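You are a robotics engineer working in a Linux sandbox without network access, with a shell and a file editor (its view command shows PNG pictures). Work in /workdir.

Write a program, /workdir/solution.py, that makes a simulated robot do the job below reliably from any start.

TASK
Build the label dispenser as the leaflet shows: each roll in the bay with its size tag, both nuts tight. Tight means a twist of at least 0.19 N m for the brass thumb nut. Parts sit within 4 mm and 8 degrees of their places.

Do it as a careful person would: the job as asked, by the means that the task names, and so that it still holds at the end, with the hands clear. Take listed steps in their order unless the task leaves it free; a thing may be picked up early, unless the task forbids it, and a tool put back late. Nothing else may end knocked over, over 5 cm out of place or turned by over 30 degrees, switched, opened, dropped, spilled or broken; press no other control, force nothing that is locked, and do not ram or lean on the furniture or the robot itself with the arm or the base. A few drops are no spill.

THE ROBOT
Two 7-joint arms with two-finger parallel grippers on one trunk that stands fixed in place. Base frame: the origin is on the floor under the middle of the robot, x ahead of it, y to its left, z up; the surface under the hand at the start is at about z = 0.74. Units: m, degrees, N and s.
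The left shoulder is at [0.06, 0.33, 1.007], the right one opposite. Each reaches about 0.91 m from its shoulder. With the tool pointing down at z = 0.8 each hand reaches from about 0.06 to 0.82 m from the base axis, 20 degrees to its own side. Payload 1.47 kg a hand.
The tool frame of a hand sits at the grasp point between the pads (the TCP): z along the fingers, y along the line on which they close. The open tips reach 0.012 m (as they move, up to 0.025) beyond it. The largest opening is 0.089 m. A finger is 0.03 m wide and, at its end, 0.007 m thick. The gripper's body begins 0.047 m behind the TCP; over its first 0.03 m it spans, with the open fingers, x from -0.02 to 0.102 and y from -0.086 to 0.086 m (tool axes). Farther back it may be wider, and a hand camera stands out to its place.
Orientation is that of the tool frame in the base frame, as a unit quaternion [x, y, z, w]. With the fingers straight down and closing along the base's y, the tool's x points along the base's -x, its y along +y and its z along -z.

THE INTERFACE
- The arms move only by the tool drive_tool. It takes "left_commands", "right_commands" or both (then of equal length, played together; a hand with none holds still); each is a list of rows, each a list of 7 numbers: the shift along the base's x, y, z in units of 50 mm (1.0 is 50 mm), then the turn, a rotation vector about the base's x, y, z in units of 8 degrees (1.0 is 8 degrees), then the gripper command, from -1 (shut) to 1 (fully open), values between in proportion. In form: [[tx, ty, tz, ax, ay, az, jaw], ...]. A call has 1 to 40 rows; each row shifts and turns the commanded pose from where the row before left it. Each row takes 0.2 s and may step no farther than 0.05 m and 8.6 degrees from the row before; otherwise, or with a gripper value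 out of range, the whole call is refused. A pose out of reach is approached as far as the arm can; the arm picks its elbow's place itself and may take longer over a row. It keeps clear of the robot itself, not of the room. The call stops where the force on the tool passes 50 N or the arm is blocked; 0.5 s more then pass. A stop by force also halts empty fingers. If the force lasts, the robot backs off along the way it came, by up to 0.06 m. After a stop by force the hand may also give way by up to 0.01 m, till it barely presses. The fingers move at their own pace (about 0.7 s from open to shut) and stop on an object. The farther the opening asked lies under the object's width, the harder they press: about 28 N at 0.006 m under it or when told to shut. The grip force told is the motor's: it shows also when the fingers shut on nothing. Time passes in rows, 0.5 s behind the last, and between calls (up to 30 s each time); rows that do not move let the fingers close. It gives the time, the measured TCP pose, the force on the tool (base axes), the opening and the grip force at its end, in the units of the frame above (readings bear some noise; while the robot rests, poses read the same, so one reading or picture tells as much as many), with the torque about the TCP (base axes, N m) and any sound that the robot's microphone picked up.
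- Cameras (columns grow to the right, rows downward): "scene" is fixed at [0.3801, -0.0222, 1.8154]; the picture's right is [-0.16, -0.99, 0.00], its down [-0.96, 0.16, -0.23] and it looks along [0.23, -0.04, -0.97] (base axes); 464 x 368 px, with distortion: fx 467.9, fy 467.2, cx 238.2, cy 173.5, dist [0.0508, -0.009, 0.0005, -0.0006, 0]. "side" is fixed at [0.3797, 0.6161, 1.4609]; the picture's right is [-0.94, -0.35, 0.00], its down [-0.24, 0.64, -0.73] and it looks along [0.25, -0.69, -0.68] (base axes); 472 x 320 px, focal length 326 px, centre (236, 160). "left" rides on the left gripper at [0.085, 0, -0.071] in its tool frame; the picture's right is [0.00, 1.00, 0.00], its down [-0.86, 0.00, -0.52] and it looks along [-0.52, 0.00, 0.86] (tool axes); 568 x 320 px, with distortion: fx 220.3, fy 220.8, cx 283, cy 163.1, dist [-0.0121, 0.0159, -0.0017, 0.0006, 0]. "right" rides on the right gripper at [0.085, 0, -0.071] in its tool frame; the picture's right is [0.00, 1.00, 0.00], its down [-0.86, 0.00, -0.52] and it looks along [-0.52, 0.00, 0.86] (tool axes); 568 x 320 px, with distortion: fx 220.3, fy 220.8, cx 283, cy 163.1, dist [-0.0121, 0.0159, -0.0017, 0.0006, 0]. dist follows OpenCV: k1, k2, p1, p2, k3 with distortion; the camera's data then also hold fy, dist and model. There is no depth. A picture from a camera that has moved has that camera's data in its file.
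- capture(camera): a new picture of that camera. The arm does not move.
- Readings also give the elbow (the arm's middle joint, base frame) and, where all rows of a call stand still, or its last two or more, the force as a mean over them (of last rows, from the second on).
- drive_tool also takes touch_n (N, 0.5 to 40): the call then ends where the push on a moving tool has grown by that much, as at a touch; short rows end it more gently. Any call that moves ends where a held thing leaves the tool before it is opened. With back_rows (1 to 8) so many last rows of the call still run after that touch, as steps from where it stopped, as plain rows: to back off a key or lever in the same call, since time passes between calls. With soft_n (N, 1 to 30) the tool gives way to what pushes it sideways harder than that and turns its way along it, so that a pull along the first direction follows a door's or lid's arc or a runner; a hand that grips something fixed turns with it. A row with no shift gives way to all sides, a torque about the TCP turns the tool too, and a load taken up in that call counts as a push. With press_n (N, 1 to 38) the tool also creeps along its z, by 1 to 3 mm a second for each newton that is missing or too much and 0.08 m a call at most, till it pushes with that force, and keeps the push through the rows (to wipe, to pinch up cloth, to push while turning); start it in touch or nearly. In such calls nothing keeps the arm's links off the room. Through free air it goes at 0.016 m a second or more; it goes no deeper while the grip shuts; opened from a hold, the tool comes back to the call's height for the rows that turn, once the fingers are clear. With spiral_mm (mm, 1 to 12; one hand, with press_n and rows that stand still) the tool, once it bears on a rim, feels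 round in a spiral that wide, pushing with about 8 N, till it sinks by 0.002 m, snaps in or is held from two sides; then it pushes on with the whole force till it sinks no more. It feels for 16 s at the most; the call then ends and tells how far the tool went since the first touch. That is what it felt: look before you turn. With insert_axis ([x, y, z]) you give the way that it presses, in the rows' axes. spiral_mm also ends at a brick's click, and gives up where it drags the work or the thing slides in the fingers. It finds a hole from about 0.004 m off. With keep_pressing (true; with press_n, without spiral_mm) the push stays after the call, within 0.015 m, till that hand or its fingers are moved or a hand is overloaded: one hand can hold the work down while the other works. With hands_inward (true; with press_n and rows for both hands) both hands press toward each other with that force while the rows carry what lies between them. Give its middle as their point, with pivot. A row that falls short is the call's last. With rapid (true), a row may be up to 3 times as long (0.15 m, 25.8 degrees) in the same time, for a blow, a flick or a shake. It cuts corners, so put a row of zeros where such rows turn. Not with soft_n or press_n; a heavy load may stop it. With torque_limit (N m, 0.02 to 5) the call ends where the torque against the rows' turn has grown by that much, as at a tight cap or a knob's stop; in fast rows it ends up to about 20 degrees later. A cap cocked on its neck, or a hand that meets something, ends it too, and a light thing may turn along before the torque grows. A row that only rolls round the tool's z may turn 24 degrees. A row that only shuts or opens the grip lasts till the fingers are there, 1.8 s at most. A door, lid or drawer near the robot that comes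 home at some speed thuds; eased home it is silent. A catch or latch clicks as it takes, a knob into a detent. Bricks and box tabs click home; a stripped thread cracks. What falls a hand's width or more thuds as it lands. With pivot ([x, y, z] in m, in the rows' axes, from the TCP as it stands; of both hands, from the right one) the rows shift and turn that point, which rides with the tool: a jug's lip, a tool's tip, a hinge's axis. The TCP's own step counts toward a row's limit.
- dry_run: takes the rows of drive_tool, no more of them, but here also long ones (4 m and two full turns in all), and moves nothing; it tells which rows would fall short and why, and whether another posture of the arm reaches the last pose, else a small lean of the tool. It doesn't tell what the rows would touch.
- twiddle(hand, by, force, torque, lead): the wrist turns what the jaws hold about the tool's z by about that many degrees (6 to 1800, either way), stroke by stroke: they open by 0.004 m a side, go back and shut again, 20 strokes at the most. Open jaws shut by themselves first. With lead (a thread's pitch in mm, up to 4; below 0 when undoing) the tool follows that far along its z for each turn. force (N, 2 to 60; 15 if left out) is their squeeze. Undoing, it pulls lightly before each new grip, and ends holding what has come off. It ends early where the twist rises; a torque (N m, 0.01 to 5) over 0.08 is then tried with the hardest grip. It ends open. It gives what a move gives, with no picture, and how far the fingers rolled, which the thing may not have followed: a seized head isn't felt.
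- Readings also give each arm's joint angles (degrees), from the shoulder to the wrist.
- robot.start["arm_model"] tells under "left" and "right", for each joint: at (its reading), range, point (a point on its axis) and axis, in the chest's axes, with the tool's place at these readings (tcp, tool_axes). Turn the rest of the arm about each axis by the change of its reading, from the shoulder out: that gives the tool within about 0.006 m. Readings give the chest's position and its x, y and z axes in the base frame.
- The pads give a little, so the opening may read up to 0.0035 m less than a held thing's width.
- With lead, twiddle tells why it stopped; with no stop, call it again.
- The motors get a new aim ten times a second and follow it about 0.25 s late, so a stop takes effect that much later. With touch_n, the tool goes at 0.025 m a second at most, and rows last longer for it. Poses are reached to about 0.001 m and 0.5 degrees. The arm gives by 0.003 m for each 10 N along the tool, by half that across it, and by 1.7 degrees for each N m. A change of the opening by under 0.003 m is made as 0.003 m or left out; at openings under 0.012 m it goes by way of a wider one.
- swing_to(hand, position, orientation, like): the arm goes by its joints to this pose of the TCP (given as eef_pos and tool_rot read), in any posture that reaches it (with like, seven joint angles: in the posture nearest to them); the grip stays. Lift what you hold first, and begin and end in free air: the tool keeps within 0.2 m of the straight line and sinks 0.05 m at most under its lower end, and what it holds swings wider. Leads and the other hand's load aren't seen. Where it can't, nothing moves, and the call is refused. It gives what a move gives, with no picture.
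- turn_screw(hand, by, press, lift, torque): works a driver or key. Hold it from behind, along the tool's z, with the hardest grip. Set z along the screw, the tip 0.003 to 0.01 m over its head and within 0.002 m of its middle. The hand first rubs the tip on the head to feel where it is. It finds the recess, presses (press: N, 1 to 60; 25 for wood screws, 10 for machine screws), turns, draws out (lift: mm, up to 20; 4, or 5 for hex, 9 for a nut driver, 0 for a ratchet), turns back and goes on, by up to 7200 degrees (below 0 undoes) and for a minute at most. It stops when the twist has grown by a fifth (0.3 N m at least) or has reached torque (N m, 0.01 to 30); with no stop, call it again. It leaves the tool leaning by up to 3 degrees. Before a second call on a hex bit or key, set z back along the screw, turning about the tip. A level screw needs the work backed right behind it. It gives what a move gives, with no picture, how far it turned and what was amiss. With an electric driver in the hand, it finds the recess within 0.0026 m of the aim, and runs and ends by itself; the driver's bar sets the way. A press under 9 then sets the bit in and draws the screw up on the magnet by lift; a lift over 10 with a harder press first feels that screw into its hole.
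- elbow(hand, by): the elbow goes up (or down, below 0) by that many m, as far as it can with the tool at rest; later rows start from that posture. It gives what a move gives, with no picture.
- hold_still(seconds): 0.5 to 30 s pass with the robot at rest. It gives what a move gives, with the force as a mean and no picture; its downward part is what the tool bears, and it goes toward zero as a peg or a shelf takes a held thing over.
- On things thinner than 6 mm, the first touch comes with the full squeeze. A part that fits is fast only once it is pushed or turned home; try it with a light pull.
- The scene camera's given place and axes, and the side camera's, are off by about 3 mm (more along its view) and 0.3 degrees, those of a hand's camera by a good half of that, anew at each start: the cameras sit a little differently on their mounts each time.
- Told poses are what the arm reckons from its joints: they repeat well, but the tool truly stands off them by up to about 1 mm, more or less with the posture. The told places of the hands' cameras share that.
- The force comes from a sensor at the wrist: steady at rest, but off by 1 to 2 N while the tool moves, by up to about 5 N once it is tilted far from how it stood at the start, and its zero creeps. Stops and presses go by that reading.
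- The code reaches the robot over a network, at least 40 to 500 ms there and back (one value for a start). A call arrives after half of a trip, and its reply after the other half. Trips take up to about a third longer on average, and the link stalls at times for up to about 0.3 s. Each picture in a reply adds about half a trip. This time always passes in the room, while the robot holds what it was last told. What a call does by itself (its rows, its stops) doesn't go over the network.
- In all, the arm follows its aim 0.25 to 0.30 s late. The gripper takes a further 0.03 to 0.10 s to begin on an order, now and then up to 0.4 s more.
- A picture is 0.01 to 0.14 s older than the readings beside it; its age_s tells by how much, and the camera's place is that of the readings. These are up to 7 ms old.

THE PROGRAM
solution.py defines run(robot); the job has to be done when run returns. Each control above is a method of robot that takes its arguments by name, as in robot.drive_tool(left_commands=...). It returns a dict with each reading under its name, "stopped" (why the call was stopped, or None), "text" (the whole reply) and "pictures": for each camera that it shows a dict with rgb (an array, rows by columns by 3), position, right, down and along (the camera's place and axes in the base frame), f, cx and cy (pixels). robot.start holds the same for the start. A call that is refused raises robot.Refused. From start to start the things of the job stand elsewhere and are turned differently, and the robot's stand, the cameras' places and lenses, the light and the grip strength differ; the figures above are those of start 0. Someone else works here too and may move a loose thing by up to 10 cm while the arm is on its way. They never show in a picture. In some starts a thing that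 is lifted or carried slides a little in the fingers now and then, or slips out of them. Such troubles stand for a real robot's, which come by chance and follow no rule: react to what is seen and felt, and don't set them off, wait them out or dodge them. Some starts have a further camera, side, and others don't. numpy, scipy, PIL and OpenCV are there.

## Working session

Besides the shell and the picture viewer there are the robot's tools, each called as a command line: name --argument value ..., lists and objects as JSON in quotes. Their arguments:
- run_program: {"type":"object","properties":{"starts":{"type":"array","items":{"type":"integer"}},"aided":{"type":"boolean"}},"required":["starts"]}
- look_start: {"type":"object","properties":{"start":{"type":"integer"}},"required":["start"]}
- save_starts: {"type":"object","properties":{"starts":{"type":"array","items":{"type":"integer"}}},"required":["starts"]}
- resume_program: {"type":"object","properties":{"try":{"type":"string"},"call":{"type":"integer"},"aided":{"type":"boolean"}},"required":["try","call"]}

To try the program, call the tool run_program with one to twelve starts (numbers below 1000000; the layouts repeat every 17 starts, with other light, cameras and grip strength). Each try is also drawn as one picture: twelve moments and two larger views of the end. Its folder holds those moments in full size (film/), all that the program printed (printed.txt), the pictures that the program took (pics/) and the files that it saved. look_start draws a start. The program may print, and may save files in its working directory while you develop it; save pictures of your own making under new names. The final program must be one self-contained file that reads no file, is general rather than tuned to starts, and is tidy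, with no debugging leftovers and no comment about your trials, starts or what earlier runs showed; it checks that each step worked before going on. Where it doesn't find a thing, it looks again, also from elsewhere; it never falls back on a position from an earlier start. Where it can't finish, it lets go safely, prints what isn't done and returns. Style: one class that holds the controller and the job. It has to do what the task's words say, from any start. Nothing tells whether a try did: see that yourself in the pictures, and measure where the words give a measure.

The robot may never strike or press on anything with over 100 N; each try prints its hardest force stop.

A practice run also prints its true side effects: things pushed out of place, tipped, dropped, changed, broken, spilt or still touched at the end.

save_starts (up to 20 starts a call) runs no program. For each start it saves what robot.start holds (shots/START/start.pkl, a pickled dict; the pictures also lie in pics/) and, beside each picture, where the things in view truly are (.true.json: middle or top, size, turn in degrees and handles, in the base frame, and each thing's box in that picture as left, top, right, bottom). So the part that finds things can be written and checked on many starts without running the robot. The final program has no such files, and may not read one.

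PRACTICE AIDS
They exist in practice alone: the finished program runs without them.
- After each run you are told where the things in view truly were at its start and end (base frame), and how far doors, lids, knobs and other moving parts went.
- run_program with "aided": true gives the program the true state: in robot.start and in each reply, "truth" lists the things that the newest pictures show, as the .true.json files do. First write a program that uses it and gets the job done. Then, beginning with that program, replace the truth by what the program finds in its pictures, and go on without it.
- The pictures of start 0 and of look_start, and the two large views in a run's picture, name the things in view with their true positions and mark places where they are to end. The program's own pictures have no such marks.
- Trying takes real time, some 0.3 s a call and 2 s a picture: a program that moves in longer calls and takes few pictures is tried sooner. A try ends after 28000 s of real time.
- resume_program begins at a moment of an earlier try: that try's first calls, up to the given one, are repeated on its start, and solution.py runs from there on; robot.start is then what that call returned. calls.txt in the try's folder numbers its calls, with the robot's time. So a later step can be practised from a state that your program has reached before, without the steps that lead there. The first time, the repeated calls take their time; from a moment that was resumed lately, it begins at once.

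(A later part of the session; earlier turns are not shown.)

View /workdir/v/a.png

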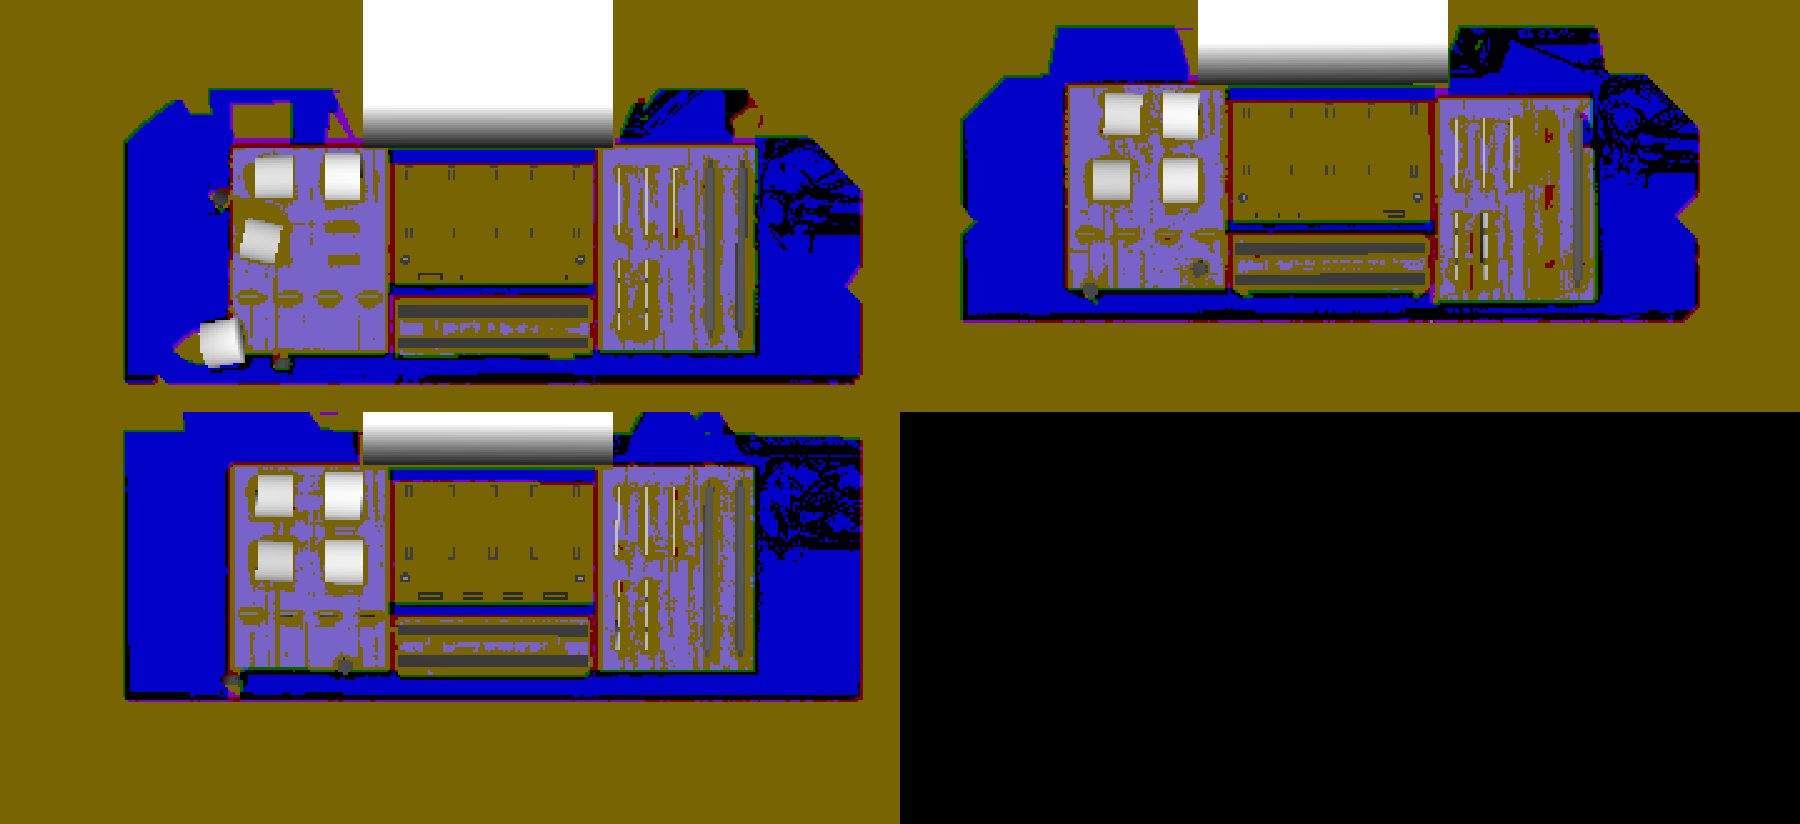

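```bash
cd /workdir && ls && wc -l src/*.py && cat src/a_geom.py src/b_arm.py
```

```text
__pycache__
build.sh
col.pkl
dev.py
fit1.pkl
fit2.pkl
geo.py
lib0.py
o1
o2
pfit.py
pics
runs
sheet.py
shots
solution.py
src
start0
t1.py
t10.py
t11.py
t12.py
t13.py
t14.py
t2.py
t20.py
t21.py
t22.py
t23.py
t23f.py
t24.py
t25.py
t26.py
t27.py
t28.py
t29.py
t3.py
t30.py
t31.py
t32.py
t4.py
t5.py
t6.py
t7.py
t8.py
t9.py
up.py
v
  205 src/a_geom.py
   50 src/b_arm.py
  183 src/c_vision.py
  179 src/d_parts.py
  217 src/e_search.py
   62 src/f_ground.py
  213 src/g_motion.py
  247 src/h_look.py
    4 src/x_job.py
   26 src/z_dev.py
 1386 total
from functools import cache
from itertools import product
from types import SimpleNamespace as Record

import cv2
import numpy as np
from scipy.spatial.transform import Rotation

MM = 1e-3
DEG = np.pi / 180
X, Y, Z = np.eye(3)

# Colours are told apart in the plane of log(red / green) and log(green / blue).
# Each paint fills a sector of it: angles in degrees, then least and greatest distance from grey.
PAINTS = {'red': (-5, 33, .36, 2), 'orange': (34, 62, .6, 2), 'wood': (50, 70, .28, .58), 'brass': (62, 81, .58, 1.3),
          'yellow': (74, 92, .7, 2), 'green': (100, 148, .3, 2), 'blue': (200, 252, .29, 2)}
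WOOD_HUE, TABLE_HUE = (.2, .37), (.02, .08)
COLOURS = [*PAINTS, 'black', 'silver', 'print', 'tint', 'slate']


# ---------------------------------------------------------------- poses

def turn(axis, degrees):
    """Rotation matrix about a unit axis."""
    return cv2.Rodrigues(np.asarray(axis, float) * degrees * DEG)[0]


def pose(position=(0, 0, 0), rotation=None):
    T = np.eye(4)
    T[:3, 3] = position
    if rotation is not None:
        T[:3, :3] = rotation
    return T


def inverse(T):
    return pose(-T[:3, :3].T @ T[:3, 3], T[:3, :3].T)


def apply(T, points):
    return np.asarray(points) @ T[:3, :3].T + T[:3, 3]


def twist(x):
    """Pose from a shift (m) and a rotation vector (rad)."""
    return pose(x[:3], cv2.Rodrigues(np.array(x[3:6], float))[0])


def nudged(T, x):
    """T shifted by x[:3] and turned about its own origin by x[3:], both in the outer frame."""
    return pose(T[:3, 3] + x[:3], cv2.Rodrigues(np.array(x[3:6], float))[0] @ T[:3, :3])


def shifted(T, shift):
    return pose(T[:3, 3] + shift, T[:3, :3])


def gap(A, B):
    """Shift and rotation vector that take pose A to pose B."""
    return np.r_[B[:3, 3] - A[:3, 3], Rotation.from_matrix(B[:3, :3] @ A[:3, :3].T).as_rotvec()]


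def unit(v):
    return v / np.maximum(np.linalg.norm(v, axis=-1, keepdims=True), 1e-12)


def angle(a, b):
    return np.arccos(np.clip(unit(np.asarray(a, float)) @ unit(np.asarray(b, float)), -1, 1)) / DEG


# ---------------------------------------------------------------- solid models (given in mm)

def prism(axis, outline, low, high):
    """Convex piece: an outline in the two other coordinates, drawn out along an axis."""
    outline = np.asarray(outline, float) * MM
    others = [i for i in range(3) if i != axis]
    ends = np.zeros((2, len(outline), 3))
    ends[:, :, others] = outline
    ends[:, :, axis] = np.array([[low], [high]]) * MM
    along = np.eye(3)[axis]
    normals = unit(np.cross(np.roll(ends[0], -1, 0) - ends[0], along))
    normals *= np.sign(((ends[0] - ends[0].mean(0)) * normals).sum(1))[:, None]
    planes = np.vstack([np.c_[normals, (normals * ends[0]).sum(1)],
                        np.r_[-along, -low * MM], np.r_[along, high * MM]])
    lines = [(a, b) for ring in ends for a, b in zip(ring, np.roll(ring, -1, 0))]
    return Record(planes=planes, lines=lines + list(zip(*ends)), ends=ends, round=None)


def box(x, y, z):
    return prism(2, [(x[0], y[0]), (x[1], y[0]), (x[1], y[1]), (x[0], y[1])], *z)


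def cylinder(axis, radius, low, high, centre=(0, 0)):
    a = np.arange(20) * np.pi / 10
    piece = prism(axis, np.c_[np.cos(a), np.sin(a)] * radius + centre, low, high)
    piece.lines = []
    piece.round = Record(ends=piece.ends.mean(1), radius=radius * MM, axis=axis)
    return piece


def circle(axis, centre, radius, step):
    """Points and tangents of a circle about a coordinate axis."""
    n = max(16, int(2 * np.pi * radius / step))
    a = (np.arange(n) + .5)[:, None] * 2 * np.pi / n
    u, v = np.delete(np.eye(3), axis, 0)
    return centre + radius * (np.cos(a) * u + np.sin(a) * v), np.cos(a) * v - np.sin(a) * u


def spaced(a, b, step):
    n = max(1, int(round(np.linalg.norm(b - a) / step)))
    return a + (b - a) * (np.arange(n)[:, None] + .5) / n


def spread_out(points, count):
    """Indices of up to count points, each as far as can be from those before it."""
    chosen, distance = [], np.linalg.norm(points - points.mean(0), axis=1) + 1
    for _ in range(min(count, len(points))):
        chosen.append(distance.argmax())
        distance = np.minimum(distance, np.linalg.norm(points - points[chosen[-1]], axis=1))
    return chosen


def depth(model, points):
    """How far points lie outside a model; below zero inside. Never more than the true distance."""
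    heights = points @ model.planes[:, :3].T - model.planes[:, 3]
    return np.maximum.reduceat(heights, model.first, 1).min(1)


def solid(pieces, holes=(), step=3.):
    """A union of convex pieces, with sample points on its edges and faces.

    holes: (axis, centre, radius) of rims that show in pictures only."""
    step *= MM
    model = Record(planes=np.vstack([p.planes for p in pieces]), step=step,
                   first=np.cumsum([0] + [len(p.planes) for p in pieces[:-1]]),
                   rounds=[p.round for p in pieces if p.round], pieces=pieces,
                   corners=np.vstack([p.ends.reshape(-1, 3) for p in pieces]))
    points, tangents, skin, normals = [], [], [], []
    for piece in pieces:
        for a, b in piece.lines:
            if np.linalg.norm(b - a) > .6 * step:
                points.append(spaced(a, b, step))
                tangents.append(np.tile(unit(b - a), (len(points[-1]), 1)))
        for end in piece.round.ends if piece.round else ():
            p, t = circle(piece.round.axis, end, piece.round.radius, step)
            points.append(p)
            tangents.append(t)
        low, high = piece.ends
        for a, b, plane in zip(low, np.roll(low, -1, 0), piece.planes):
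            side = spaced(a, b, 1.5 * step)[:, None] + spaced(0 * a, high[0] - low[0], 1.5 * step)
            skin.append(side.reshape(-1, 3))
            normals.append(np.tile(plane[:3], (len(skin[-1]), 1)))
        for ring, plane in zip(piece.ends, piece.planes[-2:]):
            ticks = [spaced(*np.array([[a], [b]]), 1.5 * step)[:, 0] for a, b in zip(ring.min(0), ring.max(0))]
            grid = np.stack(np.meshgrid(*ticks), -1).reshape(-1, 3)
            skin.append(grid[(grid @ piece.planes[:-2, :3].T < piece.planes[:-2, 3]).all(1)])
            normals.append(np.tile(plane[:3], (len(skin[-1]), 1)))
    points, tangents, skin, normals = map(np.vstack, (points, tangents, skin, normals))

    # Seams between flush pieces are no edges: exactly half of a small ring round them is inside.
    u = unit(np.cross(tangents, np.eye(3)[np.abs(tangents).argmin(1)]))
    v = np.cross(tangents, u)
    inside = sum(depth(model, points + .3 * MM * (np.cos(a) * u + np.sin(a) * v)) < 1e-9
                 for a in (np.arange(16) + .5) * np.pi / 8)
    keep = (inside != 8) & (inside < 15)
    rims = [circle(axis, np.array(centre) * MM, radius * MM, step / 2) for axis, centre, radius in holes]
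    model.points = np.vstack([points[keep]] + [p for p, _ in rims])
    model.tangents = np.vstack([tangents[keep]] + [t for _, t in rims])
    bare = depth(model, skin + .3 * MM * normals) > 0
    for axis, centre, radius in holes:
        bare &= np.linalg.norm(skin - np.array(centre) * MM, axis=1) > (radius + 1) * MM
    model.skin, model.normals = skin[bare], normals[bare]
    model.radius = np.linalg.norm(model.corners, axis=1).max()
    return model


def contour(model, eye):
    """Edge points and tangents of a model, with the sides of its cylinders as seen from eye."""
    points, tangents = [model.points], [model.tangents]
    for c in model.rounds:
        axis = np.eye(3)[c.axis]
        out = (eye - c.ends[0]) * (1 - axis)
        ratio = c.radius / max(np.linalg.norm(out), 1e-9)
        if ratio < .9:
            for sign in (-1, 1):
                rim = c.radius * (ratio * unit(out) + sign * np.sqrt(1 - ratio ** 2) * np.cross(axis, unit(out)))
                points.append(spaced(*c.ends, model.step) + rim)
                tangents.append(np.tile(axis, (len(points[-1]), 1)))
    return np.vstack(points), np.vstack(tangents)


def blocked(model, eye, points, grow=-.15 * MM):
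    """Which lines of sight from eye to points pass through the model, grown by a margin."""
    rays = points - eye
    along = np.clip(-(rays @ eye) / (rays ** 2).sum(1), 0, 1)
    near = np.linalg.norm(eye + along[:, None] * rays, axis=1) < model.radius + 2 * abs(grow)
    result = np.zeros(len(points), bool)
    if near.any():
        rate = rays[near] @ model.planes[:, :3].T
        rate[np.abs(rate) < 1e-12] = 1e-12
        t = (model.planes[:, 3] + grow - model.planes[:, :3] @ eye) / rate
        enter = np.maximum.reduceat(np.where(rate < 0, t, 0), model.first, 1)
        leave = np.minimum.reduceat(np.where(rate > 0, t, 1), model.first, 1)
        result[near] = (np.maximum(enter, 0) < np.minimum(leave, 1)).any(1)
    return result


# ---------------------------------------------------------------- arm kinematics

def make_arm(model, chest):
    """An arm's joint axes in the base frame, with the joint ranges that leave room for small moves."""
    limits = np.array(model['range']) + [8, -8]
    limits[3, 0] = 42
    return Record(at=np.array(model['at']), points=apply(chest, model['point']), limits=limits,
                  axes=unit(np.array(model['axis']) @ chest[:3, :3].T),
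                  tool=chest @ pose(model['tcp'], Rotation.from_matrix(np.array(model['tool_axes']).T).as_matrix()))


def forward(arm, joints):
    """Tool poses, joint points and joint axes for rows of joint angles."""
    T = np.tile(np.eye(4), (len(joints), 1, 1))
    points, axes = [], []
    for point, axis, change in zip(arm.points, arm.axes, (joints - arm.at).T * DEG):
        points.append(T[:, :3, :3] @ point + T[:, :3, 3])
        axes.append(T[:, :3, :3] @ axis)
        K = np.cross(np.eye(3), axis)
        step = np.tile(np.eye(4), (len(joints), 1, 1))
        step[:, :3, :3] += np.sin(change)[:, None, None] * K + (1 - np.cos(change))[:, None, None] * (K @ K)
        step[:, :3, 3] = point - step[:, :3, :3] @ point
        T = T @ step
    return T @ arm.tool, np.stack(points, 1), np.stack(axes, 1)


def postures(arm, targets):
    """Elbow-up joint angles for tool poses, and which of the poses they reach."""
    targets = np.reshape(targets, (-1, 4, 4))
    joints = np.tile([0., 0, 0, 115, 0, 65, 0], (len(targets), 1))
    tool = forward(arm, joints[:1])[0][0]
    wrist = targets[:, :3, 3] - .2 * targets[:, :3, 2] - arm.points[0]
    ahead = tool[:3, 3] - arm.points[0]
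    joints[:, 0] = (np.arctan2(wrist[:, 1], wrist[:, 0]) - np.arctan2(ahead[1], ahead[0])) / DEG * arm.axes[0, 2]
    free = [0, 1, 3, 4, 5, 6]
    for count in range(24):
        tools, points, axes = forward(arm, joints)
        rotation = Rotation.from_matrix(targets[:, :3, :3] @ np.swapaxes(tools[:, :3, :3], 1, 2)).as_rotvec()
        if count < 2:
            joints[:, 6] += (rotation * axes[:, 6]).sum(1) / DEG
            continue
        error = np.c_[targets[:, :3, 3] - tools[:, :3, 3], .2 * rotation]
        J = np.concatenate([np.cross(axes, tools[:, None, :3, 3] - points), .2 * axes], 2)[:, free]
        step = np.linalg.solve(J @ np.swapaxes(J, 1, 2) + 1e-4 * np.eye(6), J @ error[..., None])[..., 0]
        joints[:, free] += step / np.maximum(1, np.abs(step).max(1, keepdims=True) / .4) / DEG
        joints[:, 6] = (joints[:, 6] + 180) % 360 - 180
        joints[:, :6] = np.clip(joints[:, :6], *arm.limits[:6].T)
    return joints, (np.linalg.norm(error, axis=1) < .5 * MM) & (np.abs(joints[:, 6]) < arm.limits[6, 1])
```

```bash
cd /workdir && cat src/c_vision.py src/d_parts.py
```

```text
# ---------------------------------------------------------------- pictures

def camera_pose(picture):
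    axes = np.array([picture['right'], picture['down'], picture['along']], float).T
    return pose(picture['position'], Rotation.from_matrix(axes).as_matrix())


def chroma(rgb):
    """Brightness and the two log colour ratios of each pixel."""
    smooth = cv2.GaussianBlur(np.asarray(rgb, np.float32), (0, 0), .7)
    logs = np.log(smooth + 8)
    return smooth.mean(2), logs[..., :2] - logs[..., 1:]


def colour_cast(picture):
    """The camera's colour cast: the one that makes both the trays' and the table's hues commonest."""
    bright, ratios = chroma(picture['rgb'])
    counts = np.histogram2d(*ratios[(bright > 50) & (bright < 235)].T, [np.arange(-.305, .8, .01)] * 2)[0]
    counts = cv2.GaussianBlur(counts, (0, 0), 2.5)
    casts = np.array(list(product(range(-12, 13), repeat=2)))
    score = -(casts ** 2).sum(1) / 60
    for hue in (WOOD_HUE, TABLE_HUE):
        score += np.log(counts[tuple((casts + np.round(np.multiply(hue, 100)).astype(int) + 30).T)] + 1)
    return casts[score.argmax()] / 100


def colour_maps(rgb, cast):
    """For each of COLOURS, how well each pixel matches it, from 0 to 255."""
    def step(value):
        return 1 / (1 + np.exp(-np.clip(value, -20, 20)))

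    bright, ratios = chroma(rgb)
    ratios = ratios - np.float32(cast)
    a, b = ratios[..., 0], ratios[..., 1]
    strength, maps = np.hypot(a, b), {}
    for name, (first, last, least, most) in PAINTS.items():
        least = least * np.clip(.45 + bright / 150, 0, 1) if name == 'blue' else least
        after, before = (b * np.cos(k * DEG) - a * np.sin(k * DEG) for k in (first, last))
        maps[name] = step(np.minimum(np.minimum(after, -before), np.minimum(strength - least, most - strength)) / .015)
    grey = np.hypot(a - .03, b - .03)
    logs = np.log(np.asarray(rgb, np.float32).mean(2) + 20)
    spread = np.sqrt(np.maximum(cv2.blur(logs * logs, (7, 7)) - cv2.blur(logs, (7, 7)) ** 2, 0))
    maps['black'] = step((45 - bright) / 5) * step((.36 - grey) / .03) * step((a + b + .24) / .03)
    maps['silver'] = (step((bright - 48) / 6) * step((.2 - grey) / .03) * step((a + .04) / .015) *
                      step((cv2.GaussianBlur(a - b, (0, 0), 1) + .045 + .1 * np.maximum(b - .08, 0)) / .008))
    maps['print'] = cv2.blur(step((spread - .11) / .025) * step((.22 - grey) / .04) * step((bright - 30) / 6), (3, 3))
    maps['tint'] = cv2.dilate(step((grey - .2) / .03) * (1 - maps['wood']), np.ones((3, 3)))
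    maps['slate'] = step((.01 - a - b) / .02) * step((a + b + .65) / .05) * step((.2 - np.abs(a - b)) / .03)
    for name in ('red', 'brass', 'yellow', 'green', 'blue'):  # blur eats into small patches
        maps[name] = cv2.dilate(maps[name], cv2.getStructuringElement(cv2.MORPH_CROSS, (3, 3)))
    return np.array([maps[name] * 255 for name in COLOURS], np.uint8)


def make_view(picture, cast=(0, 0)):
    """A picture with its lens, its told pose, its colour classes and its colour gradients."""
    rgb = np.asarray(picture['rgb'], np.float32)
    tone = cv2.transform(cv2.GaussianBlur(rgb, (0, 0), .6),
                         np.array([[.33, .34, .33], [1., -1., 0], [.5, .5, -1.]], np.float32))
    level = cv2.GaussianBlur(tone[..., 0] + 25, (0, 0), 4)[..., None]
    return Record(told=camera_pose(picture), pose=camera_pose(picture), blockers=[],
                  focal=np.array([picture['f'], picture.get('fy', picture['f'])]),
                  centre=np.array([picture['cx'], picture['cy']]),
                  dist=np.asarray(picture.get('dist', np.zeros(5)), float),
                  size=np.array(rgb.shape[1::-1]), colours=colour_maps(rgb, cast),
                  slope=[cv2.Sobel(tone, cv2.CV_32F, *d, scale=1 / 8) / level for d in ((1, 0), (0, 1))])


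def dulled(view):
    """A view in which colour counts for more than brightness, for things with highlights."""
    return Record(**{**vars(view), 'slope': [cv2.transform(image, np.diag([.3, 1.5, 1.5])) for image in view.slope]})


def project(view, points):
    """Pixels of points given in the camera's frame; far outside the picture if they are not in front."""
    z = points[..., 2]
    x, y = points[..., 0] / np.maximum(z, 1e-3), points[..., 1] / np.maximum(z, 1e-3)
    k1, k2, p1, p2, k3 = view.dist
    r2 = np.minimum(x * x + y * y, 4.)
    gain = 1 + r2 * (k1 + r2 * (k2 + r2 * k3))
    pixels = np.stack([x * gain + 2 * p1 * x * y + p2 * (r2 + 2 * x * x),
                       y * gain + p1 * (r2 + 2 * y * y) + 2 * p2 * x * y], -1) * view.focal + view.centre
    return np.where((z > .01)[..., None], np.clip(pixels, -9999, 9999), -9999)


def sight_lines(view, pixels):
    """Directions (base frame) in which pixels look."""
    lens = np.array([[view.focal[0], 0, view.centre[0]], [0, view.focal[1], view.centre[1]], [0, 0, 1]])
    flat = cv2.undistortPoints(pixels.reshape(-1, 1, 2).astype(np.float64), lens, view.dist)[:, 0]
    return unit(np.c_[flat, np.ones(len(flat))]) @ view.pose[:3, :3].T


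def in_picture(view, pixels, border=3):
    return ((pixels >= border) & (pixels <= view.size - 1 - border)).all(-1)


def sample(image, pixels):
    """Bilinear values of an image at an array of pixels."""
    flat = pixels.reshape(-1, 2).astype(np.float32)
    rows = max(1, -(-len(flat) // 4096))
    grid = np.resize(flat, (rows * min(4096, max(1, len(flat))), 2)).reshape(rows, -1, 2)
    values = cv2.remap(image, grid, None, cv2.INTER_LINEAR, borderMode=cv2.BORDER_REPLICATE)
    return values.reshape(grid.shape[0] * grid.shape[1], -1)[:len(flat)].reshape(pixels.shape[:-1] + image.shape[2:])


def in_sight(view, points, others):
    """Which points (base frame) the picture shows, given (model, pose, margin) of what may hide them."""
    seen = in_picture(view, project(view, apply(inverse(view.pose), points)))
    for model, T, grow in list(others) + view.blockers:
        back = inverse(T)
        seen[seen] = ~blocked(model, apply(back, view.pose[:3, 3]), apply(back, points[seen]), grow)
    return seen


def visible_edges(view, model, T, others=(), every=1):
    """The model's edge points and tangents (its own frame) that a view shows."""
    eye = apply(inverse(T), view.pose[:3, 3])
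    points, tangents = (a[::every] for a in contour(model, eye))
    keep = np.linalg.norm(np.cross(unit(points - eye), tangents), axis=1) > .25
    heights = points @ T[2, :3]
    if np.ptp(heights) > 28 * MM and not model.rounds:  # the foot of an upright plate may be in a holder
        keep &= heights > heights.min() + 7 * MM
    keep[keep] = in_sight(view, apply(T, points[keep]), [(model, T, -.15 * MM), *others])
    return points[keep], tangents[keep]


def edge_lines(view, T, points, tangents):
    """Pixels and picture normals of edge points; T (one or many) takes them into the camera's frame."""
    R, p = np.swapaxes(T[..., :3, :3], -1, -2), T[..., None, :3, 3]
    pixels = project(view, points @ R + p)
    along = unit(project(view, (points + .5 * MM * tangents) @ R + p) - pixels)
    return pixels, along[..., ::-1] * [-1, 1]


def contrast(view, pixels, normals):
    """Colour gradient along the normals."""
    return sample(view.slope[0], pixels) * normals[..., :1] + sample(view.slope[1], pixels) * normals[..., 1:]


def match_edges(view, pixels, normals, reach):
    """Offset of the likeliest picture edge along each normal, and a weight for it."""
    steps = np.arange(-np.ceil(2 * reach + 1), np.ceil(2 * reach + 1) + .1, .5)
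    line = pixels[:, None] + steps[:, None] * normals[:, None]
    side = 1.2 * normals[:, None, ::-1] * [1, -1]
    profile = np.linalg.norm(sum(contrast(view, line + k * side, normals[:, None]) for k in (-1, 0, 1)) / 3, axis=2)
    left, mid, right = profile[:, :-2], profile[:, 1:-1], profile[:, 2:]
    offsets = steps[1:-1] + .25 * (left - right) / np.minimum(left - 2 * mid + right, -1e-9)
    strength = mid ** 2 / (mid ** 2 + .05 ** 2) * ((mid > left) & (mid >= right) & (mid > .012))
    best = (strength * np.exp(-.5 * (steps[1:-1] / reach) ** 2)).argmax(1)
    rows = np.arange(len(pixels))
    weight = strength[rows, best] * in_picture(view, pixels)
    return np.where(weight > 0, offsets[rows, best], 0), weight


def align(terms, transforms, spread, reaches=(2.5, 2, 1.5, 1.2, 1, .8, .7, .7)):
    """Robust Gauss-Newton fit of model edges to picture edges.

    terms: (view, points, tangents); transforms(x) gives each term's camera-from-model pose;
    spread: prior standard deviations of x about zero. Returns x, its covariance, and for
    each term the share of points that found their edge."""
    spread = np.asarray(spread, float)
    x = np.zeros(len(spread))
    for reach in reaches:
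        now = transforms(x)
        moved = [transforms(x + d) for d in np.diag(spread * 1e-3)]
        H, g, support = np.eye(len(x)), -x / spread, []
        for k, (view, points, tangents) in enumerate(terms):
            if not len(points):
                support.append(0.)
                continue
            pixels, normals = edge_lines(view, now[k], points, tangents)
            offset, weight = match_edges(view, pixels, normals, reach)
            support.append(np.mean((weight > .15) & (np.abs(offset) < 1)))
            J = np.zeros((len(points), len(x)))
            for j, other in enumerate(moved):
                if not np.array_equal(other[k], now[k]):
                    J[:, j] = ((project(view, apply(other[k], points)) - pixels) * normals).sum(1) * 1e3
            weight = weight / (1 + (offset / reach) ** 2) ** 2
            H += J.T @ (J * weight[:, None])
            g += J.T @ (offset * weight)
        x = x + np.linalg.solve(H, g) * spread
    return x, np.linalg.inv(H) * np.outer(spread, spread), support


# ---------------------------------------------------------------- the kit (sizes in mm)

DIRECTIONS = np.array([[np.sqrt(1 - z * z) * np.cos(2.4 * k), np.sqrt(1 - z * z) * np.sin(2.4 * k), z]
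                       for k, z in enumerate(np.linspace(-.99, .99, 100))])


def both(low, high):
    """A span and its mirror image."""
    return (low, high), (-high, -low)


def mirrored(outline):
    return outline, [(-a, b) for a, b in outline]


def make_base():
    pieces = [box((-94.6, 94.6), (-154.6, 154.6), (0, 8))]
    for y in (-134, -67, 0, 67, 134):
        pieces += [box(np.add(x, 33), np.add(w, y), (8, 21)) for x in both(39, 55) for w in both(3.5, 6.3)]
        pieces += [box(np.add(x, 33), (y - 6.3, y + 6.3), (8, 21)) for x in both(57.1, 59.6)]
    for y in (-100.5, -33.5, 33.5, 100.5):
        pieces += [box(np.add(x, -85), (y - 15.6, y + 15.6), (8, 14.5)) for x in both(3, 5.1)]
        pieces += [box((-90.1, -79.9), np.add(w, y), (8, 14.5)) for w in both(16.7, 18.6)]
    for y in (-140, 140):
        pieces += [cylinder(2, 8, 8, 20, (-57, y)), cylinder(2, 3, 20, 44.5, (-57, y))]
    return make_kind('base', solid(pieces, step=4), 'slate', [np.eye(3)], [np.eye(3)], [], entry=0)


def grips(anchors, closing, width, depths, offsets=(0,)):
    """Tool poses in a part's frame that shut along an axis on anchor points, from all sides.

    The anchor lies so deep behind the fingertips and so far off the pads' middle; the
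    first of each choice is the best."""
    found = []
    across = np.roll(closing, 1)
    for (i, anchor), (j, deep), (k, offset), sign, a in product(
            enumerate(anchors), enumerate(depths), enumerate(offsets), (1, -1), range(0, 360, 15)):
        z = turn(closing, a) @ across
        R = np.c_[np.cross(sign * closing, z), sign * closing, z]
        position = (np.array(anchor) - R @ [offset, 0, fingertip(width) - deep]) * MM
        found.append(Record(pose=pose(position, R), width=width, cost=.4 * bool(i) + .3 * j + .06 * abs(offset)))
    return found


def make_aspects(model, colours, colour):
    """For each of DIRECTIONS, the part's area and probes that show from there.

    Two in three lie on the part and carry its colours; every third lies just outside its outline."""
    margin = min(2 * MM + .05 * model.radius, 6 * MM)
    points, wanted, areas = [], [], []
    for d in DIRECTIONS:
        flat = np.eye(3) - np.outer(d, d)
        facing = model.normals @ d
        on = np.flatnonzero((facing > .2) & (colours >= 0))
        on = on[::len(on) // 400 + 1]
        on = on[~blocked(model, d, model.skin[on])]
        on = np.resize(on[spread_out(model.skin[on] @ flat, 64)], (32, 2))
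        edges, tangents = contour(model, d)
        side = margin * unit(np.cross(tangents, d))
        off = np.vstack([edges + side, edges - side])[::len(edges) // 200 * 2 + 1]
        off = off[~blocked(model, d, 2 * off - d, .5 * margin)]
        off = off[np.resize(spread_out(off @ flat, 32), (32, 1))]
        points.append(np.concatenate([model.skin[on], off], 1).reshape(-1, 3))
        wanted.append(np.c_[colours[on], np.full(32, colour)].ravel())
        areas.append(np.maximum(facing, 0).sum() * (1.5 * model.step) ** 2)
    return Record(points=np.float32(points), colours=np.array(wanted), areas=np.array(areas))


def make_kind(name, model, colour, symmetries, rests, holds, entry, drop=0., paint=None):
    """rests: turns in which the part can lie, the way it is built in first. entry: how far it goes
    down between its neighbours into its seat. drop: how far above the seat it is let go."""
    colour = COLOURS.index(colour)
    colours = np.full(len(model.skin), colour)
    if paint:
        colours = paint(model.skin / MM, model.normals, colours)
    chosen = np.random.default_rng(0).permutation(np.flatnonzero(colours >= 0))[:300]
    probes = Record(points=model.skin[chosen], normals=model.normals[chosen], colours=colours[chosen])
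    return Record(name=name, model=model, colour=colour, probes=probes, aspects=make_aspects(model, colours, colour),
                  rests=rests, grips=holds, symmetries=np.array([pose(rotation=R) for R in symmetries]),
                  round=len(symmetries) > 8, glossy=name == 'roller', entry=entry * MM, drop=drop * MM,
                  length=np.eye(3)[np.ptp(model.corners, axis=0).argmax()])


def make_kit():
    """The parts in the leaflet's order, each with its seat in the frame of the base."""
    same, crosswise, level = np.eye(3), turn(Z, 90), turn(X, 90)
    half = [same, turn(Z, 180)]
    spin = [turn(Z, a) for a in range(0, 360, 15)]
    flat = [same, level, level.T]
    tooth = [(28.7, -9.4), (55, -9.4), (55, 24), (52, 27), (31.4, 27), (28.7, 20.3)]
    middle = [(-19.3, -9.4), (19.3, -9.4), (19.3, 20.3), (16.6, 27), (-16.6, 27), (-19.3, 20.3)]
    bar = [(-55, 7.5), (55, 7.5), (55, 24), (52, 27), (-52, 27), (-55, 24)]
    cheek = make_kind(
        'cheek', solid([box((-55, 55), (-2, 2), (-27, -9.4))] +
                       [prism(1, outline, -2, 2) for outline in (middle, *mirrored(tooth))]),
        'black', half, flat, grips([(0, 0, 10)], Y, 4, (12, 6)), entry=13)
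    divider = make_kind(
        'divider', solid([prism(1, bar, -2, 2)] + [box(x, (-2, 2), (-27, 7.5)) for x in both(36.2, 55)]),
        'orange', half, flat, grips([(0, 0, 17)], Y, 4, (10, 6)), entry=30)
    roller = make_kind(
        'roller', solid([cylinder(2, 8, -129.7, 129.7), cylinder(2, 3.8, -143, 143)]), 'silver',
        [a @ b for a in (same, turn(X, 180)) for b in spin], [level],
        grips([(0, 0, 0), (0, 0, 25), (0, 0, -25)], Y, 16, (7,)), entry=36)
    strip = solid([box((-152, 152), (-9, 9), (-2, 2))], [(2, (x, 0, z), 3.7) for x in (-140, 140) for z in (-2, 2)])
    peel, brake = (make_kind(name, strip, colour, [a @ b for a in half for b in (same, turn(X, 180))], [same],
                             grips([(0, 0, 0)], Y, 18, depths), entry=entry, drop=drop)
                   for name, colour, depths, entry, drop in (('silver strip', 'silver', (7, 4, 1), 25, 0),
                                                             ('red strip', 'red', (4.5, 1), 21, 4)))
    nut = make_kind(
        'nut', solid([cylinder(2, 12.3, -3.15, 8.25), cylinder(2, 8.9, -8.25, -3.15)],
                     [(2, (0, 0, z), 3) for z in (-8.25, 8.25)], step=1.5), 'brass',
        spin, [same, level, turn(X, 180)], grips([(0, 0, 2.5)], Y, 26, (4.5,), (0, 6, -6, 10.5, -10.5)),
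        entry=17, drop=8)
    seats = [(cheek, (33, y, 35), same) for y in (134, -134)]
    seats += [(roller, (x, 0, 30), level) for x in (57, 9)]
    seats += [(divider, (33, y, 35), same) for y in (67, 0, -67)]
    seats += [(peel, (-57, 0, 22), crosswise), (brake, (-57, 0, 26), crosswise)]
    seats += [(nut, (-57, y, 36.25), same) for y in (140, -140)]
    sizes = (('S', 'yellow', 32, 100.5), ('M', 'blue', 38, 33.5), ('L', 'red', 36, -33.5), ('XL', 'green', 34, -100.5))

    def lettered(points, normals, colours):
        return np.where((points[:, 2] < -8) | (np.abs(points[:, 0]) < 9) & (points[:, 2] < 12), -1, colours)

    for size, colour, _, y in sizes:
        tag = make_kind(size + ' tag', solid([box((-14.9, 14.9), (-1.5, 1.5), (-16, 15.8))], step=2), colour,
                        half, flat, grips([(0, 0, 8)], Y, 3, (8, 4)), entry=7, paint=lettered)
        seats.append((tag, (-85, y, 24), crosswise))
    for size, colour, r, y in sizes:
        def paint(points, normals, colours, r=r):
            ring = np.abs(np.hypot(*points[:, :2].T) - (r + 11) / 2) < (r - 23) / 2
            printed = np.select([points[:, 2] < 10, points[:, 2] > 15], [COLOURS.index('print'), COLOURS.index('tint')], -1)
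            return np.where(np.abs(normals[:, 2]) < .5, printed, np.where(ring, colours, -1))
        height = 30 + np.sqrt((r + 8) ** 2 - 24 ** 2)
        roll = make_kind(size + ' roll', solid([cylinder(2, r, -29, 29)], [(2, (0, 0, z), 12.5) for z in (-29, 29)]),
                         colour, spin, [level, same, turn(X, 180)], grips([(0, 0, 0)], Y, 2 * r, (9,)),
                         entry=62 - height + r, paint=paint)
        seats.append((roll, (33, y, height), level))
    return [Record(kind=kind, seat=pose(np.array(at) * MM, R)) for kind, at, R in seats]


# ---------------------------------------------------------------- the hand (sizes in mm, tool frame)

def fingertip(opening):
    """How far the fingertips reach beyond the grasp point."""
    return np.sqrt(55 ** 2 - (opening / 2 - 9) ** 2) - 29.9


def finger_outline(half_width, tip, chamfer, length):
    side = [(half_width, tip - length), (half_width, tip - chamfer), (half_width - chamfer, tip)]
    return side + [(-x, z) for x, z in side[::-1]]


@cache
def hand_model(opening):
    """The gripper's solid, the part of it that its own camera sees, and points on fingers and body."""
    h, tip = opening / 2, fingertip(opening)
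    fingers = [prism(1, finger_outline(16, tip, 2, 20), *y) for y in both(h, h + 6.5)]
    fingers += [box((-16, 16), y, (tip - 44, tip - 18.5)) for y in both(h, h + 12)]
    link = [(h + 4, tip - 40), (h + 18, tip - 40), (h + 42, tip - 60), (h + 42, -80), (min(h + 4, 12), -80),
            (min(h + 4, 12), -58)]
    palm = [prism(0, outline, -17, 17) for outline in mirrored(link)]
    palm += [box((-21, 27), (-50, 50), (-80, -47)), box((-48, 36), (-52, 52), (-150, -77))]
    rest = [box((64, 104), (-18, 18), (-95, -51)), box((20, 80), (-8, 8), (-135, -85)), cylinder(2, 48, -290, -150)]
    fine, coarse = solid(fingers, step=3.5), solid(palm + rest, step=11)
    return Record(whole=solid(fingers + palm + rest, step=30), seen=solid(fingers + palm, step=30),
                  fingers=np.vstack([fine.points, fine.skin]), body=np.vstack([coarse.points, coarse.skin]))


def fingertip_model(opening):
    """The fingers' ends as they show in the hand's own picture."""
    h, tip = opening / 2, fingertip(opening) - 1.75
    return solid([prism(1, finger_outline(14.6, tip - .3, 1.8, 36), *y) for y in both(h, h + 1.5)] +
                 [prism(1, finger_outline(16.05, tip, 2, 36), *y) for y in both(h + 1.5, h + 6.5)], step=1.5)


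# The leaflet leans back behind the base.
LEAFLET = solid([prism(1, [(115, 0), (380, 0), (380, 300)], -190, 210)], step=200)
```

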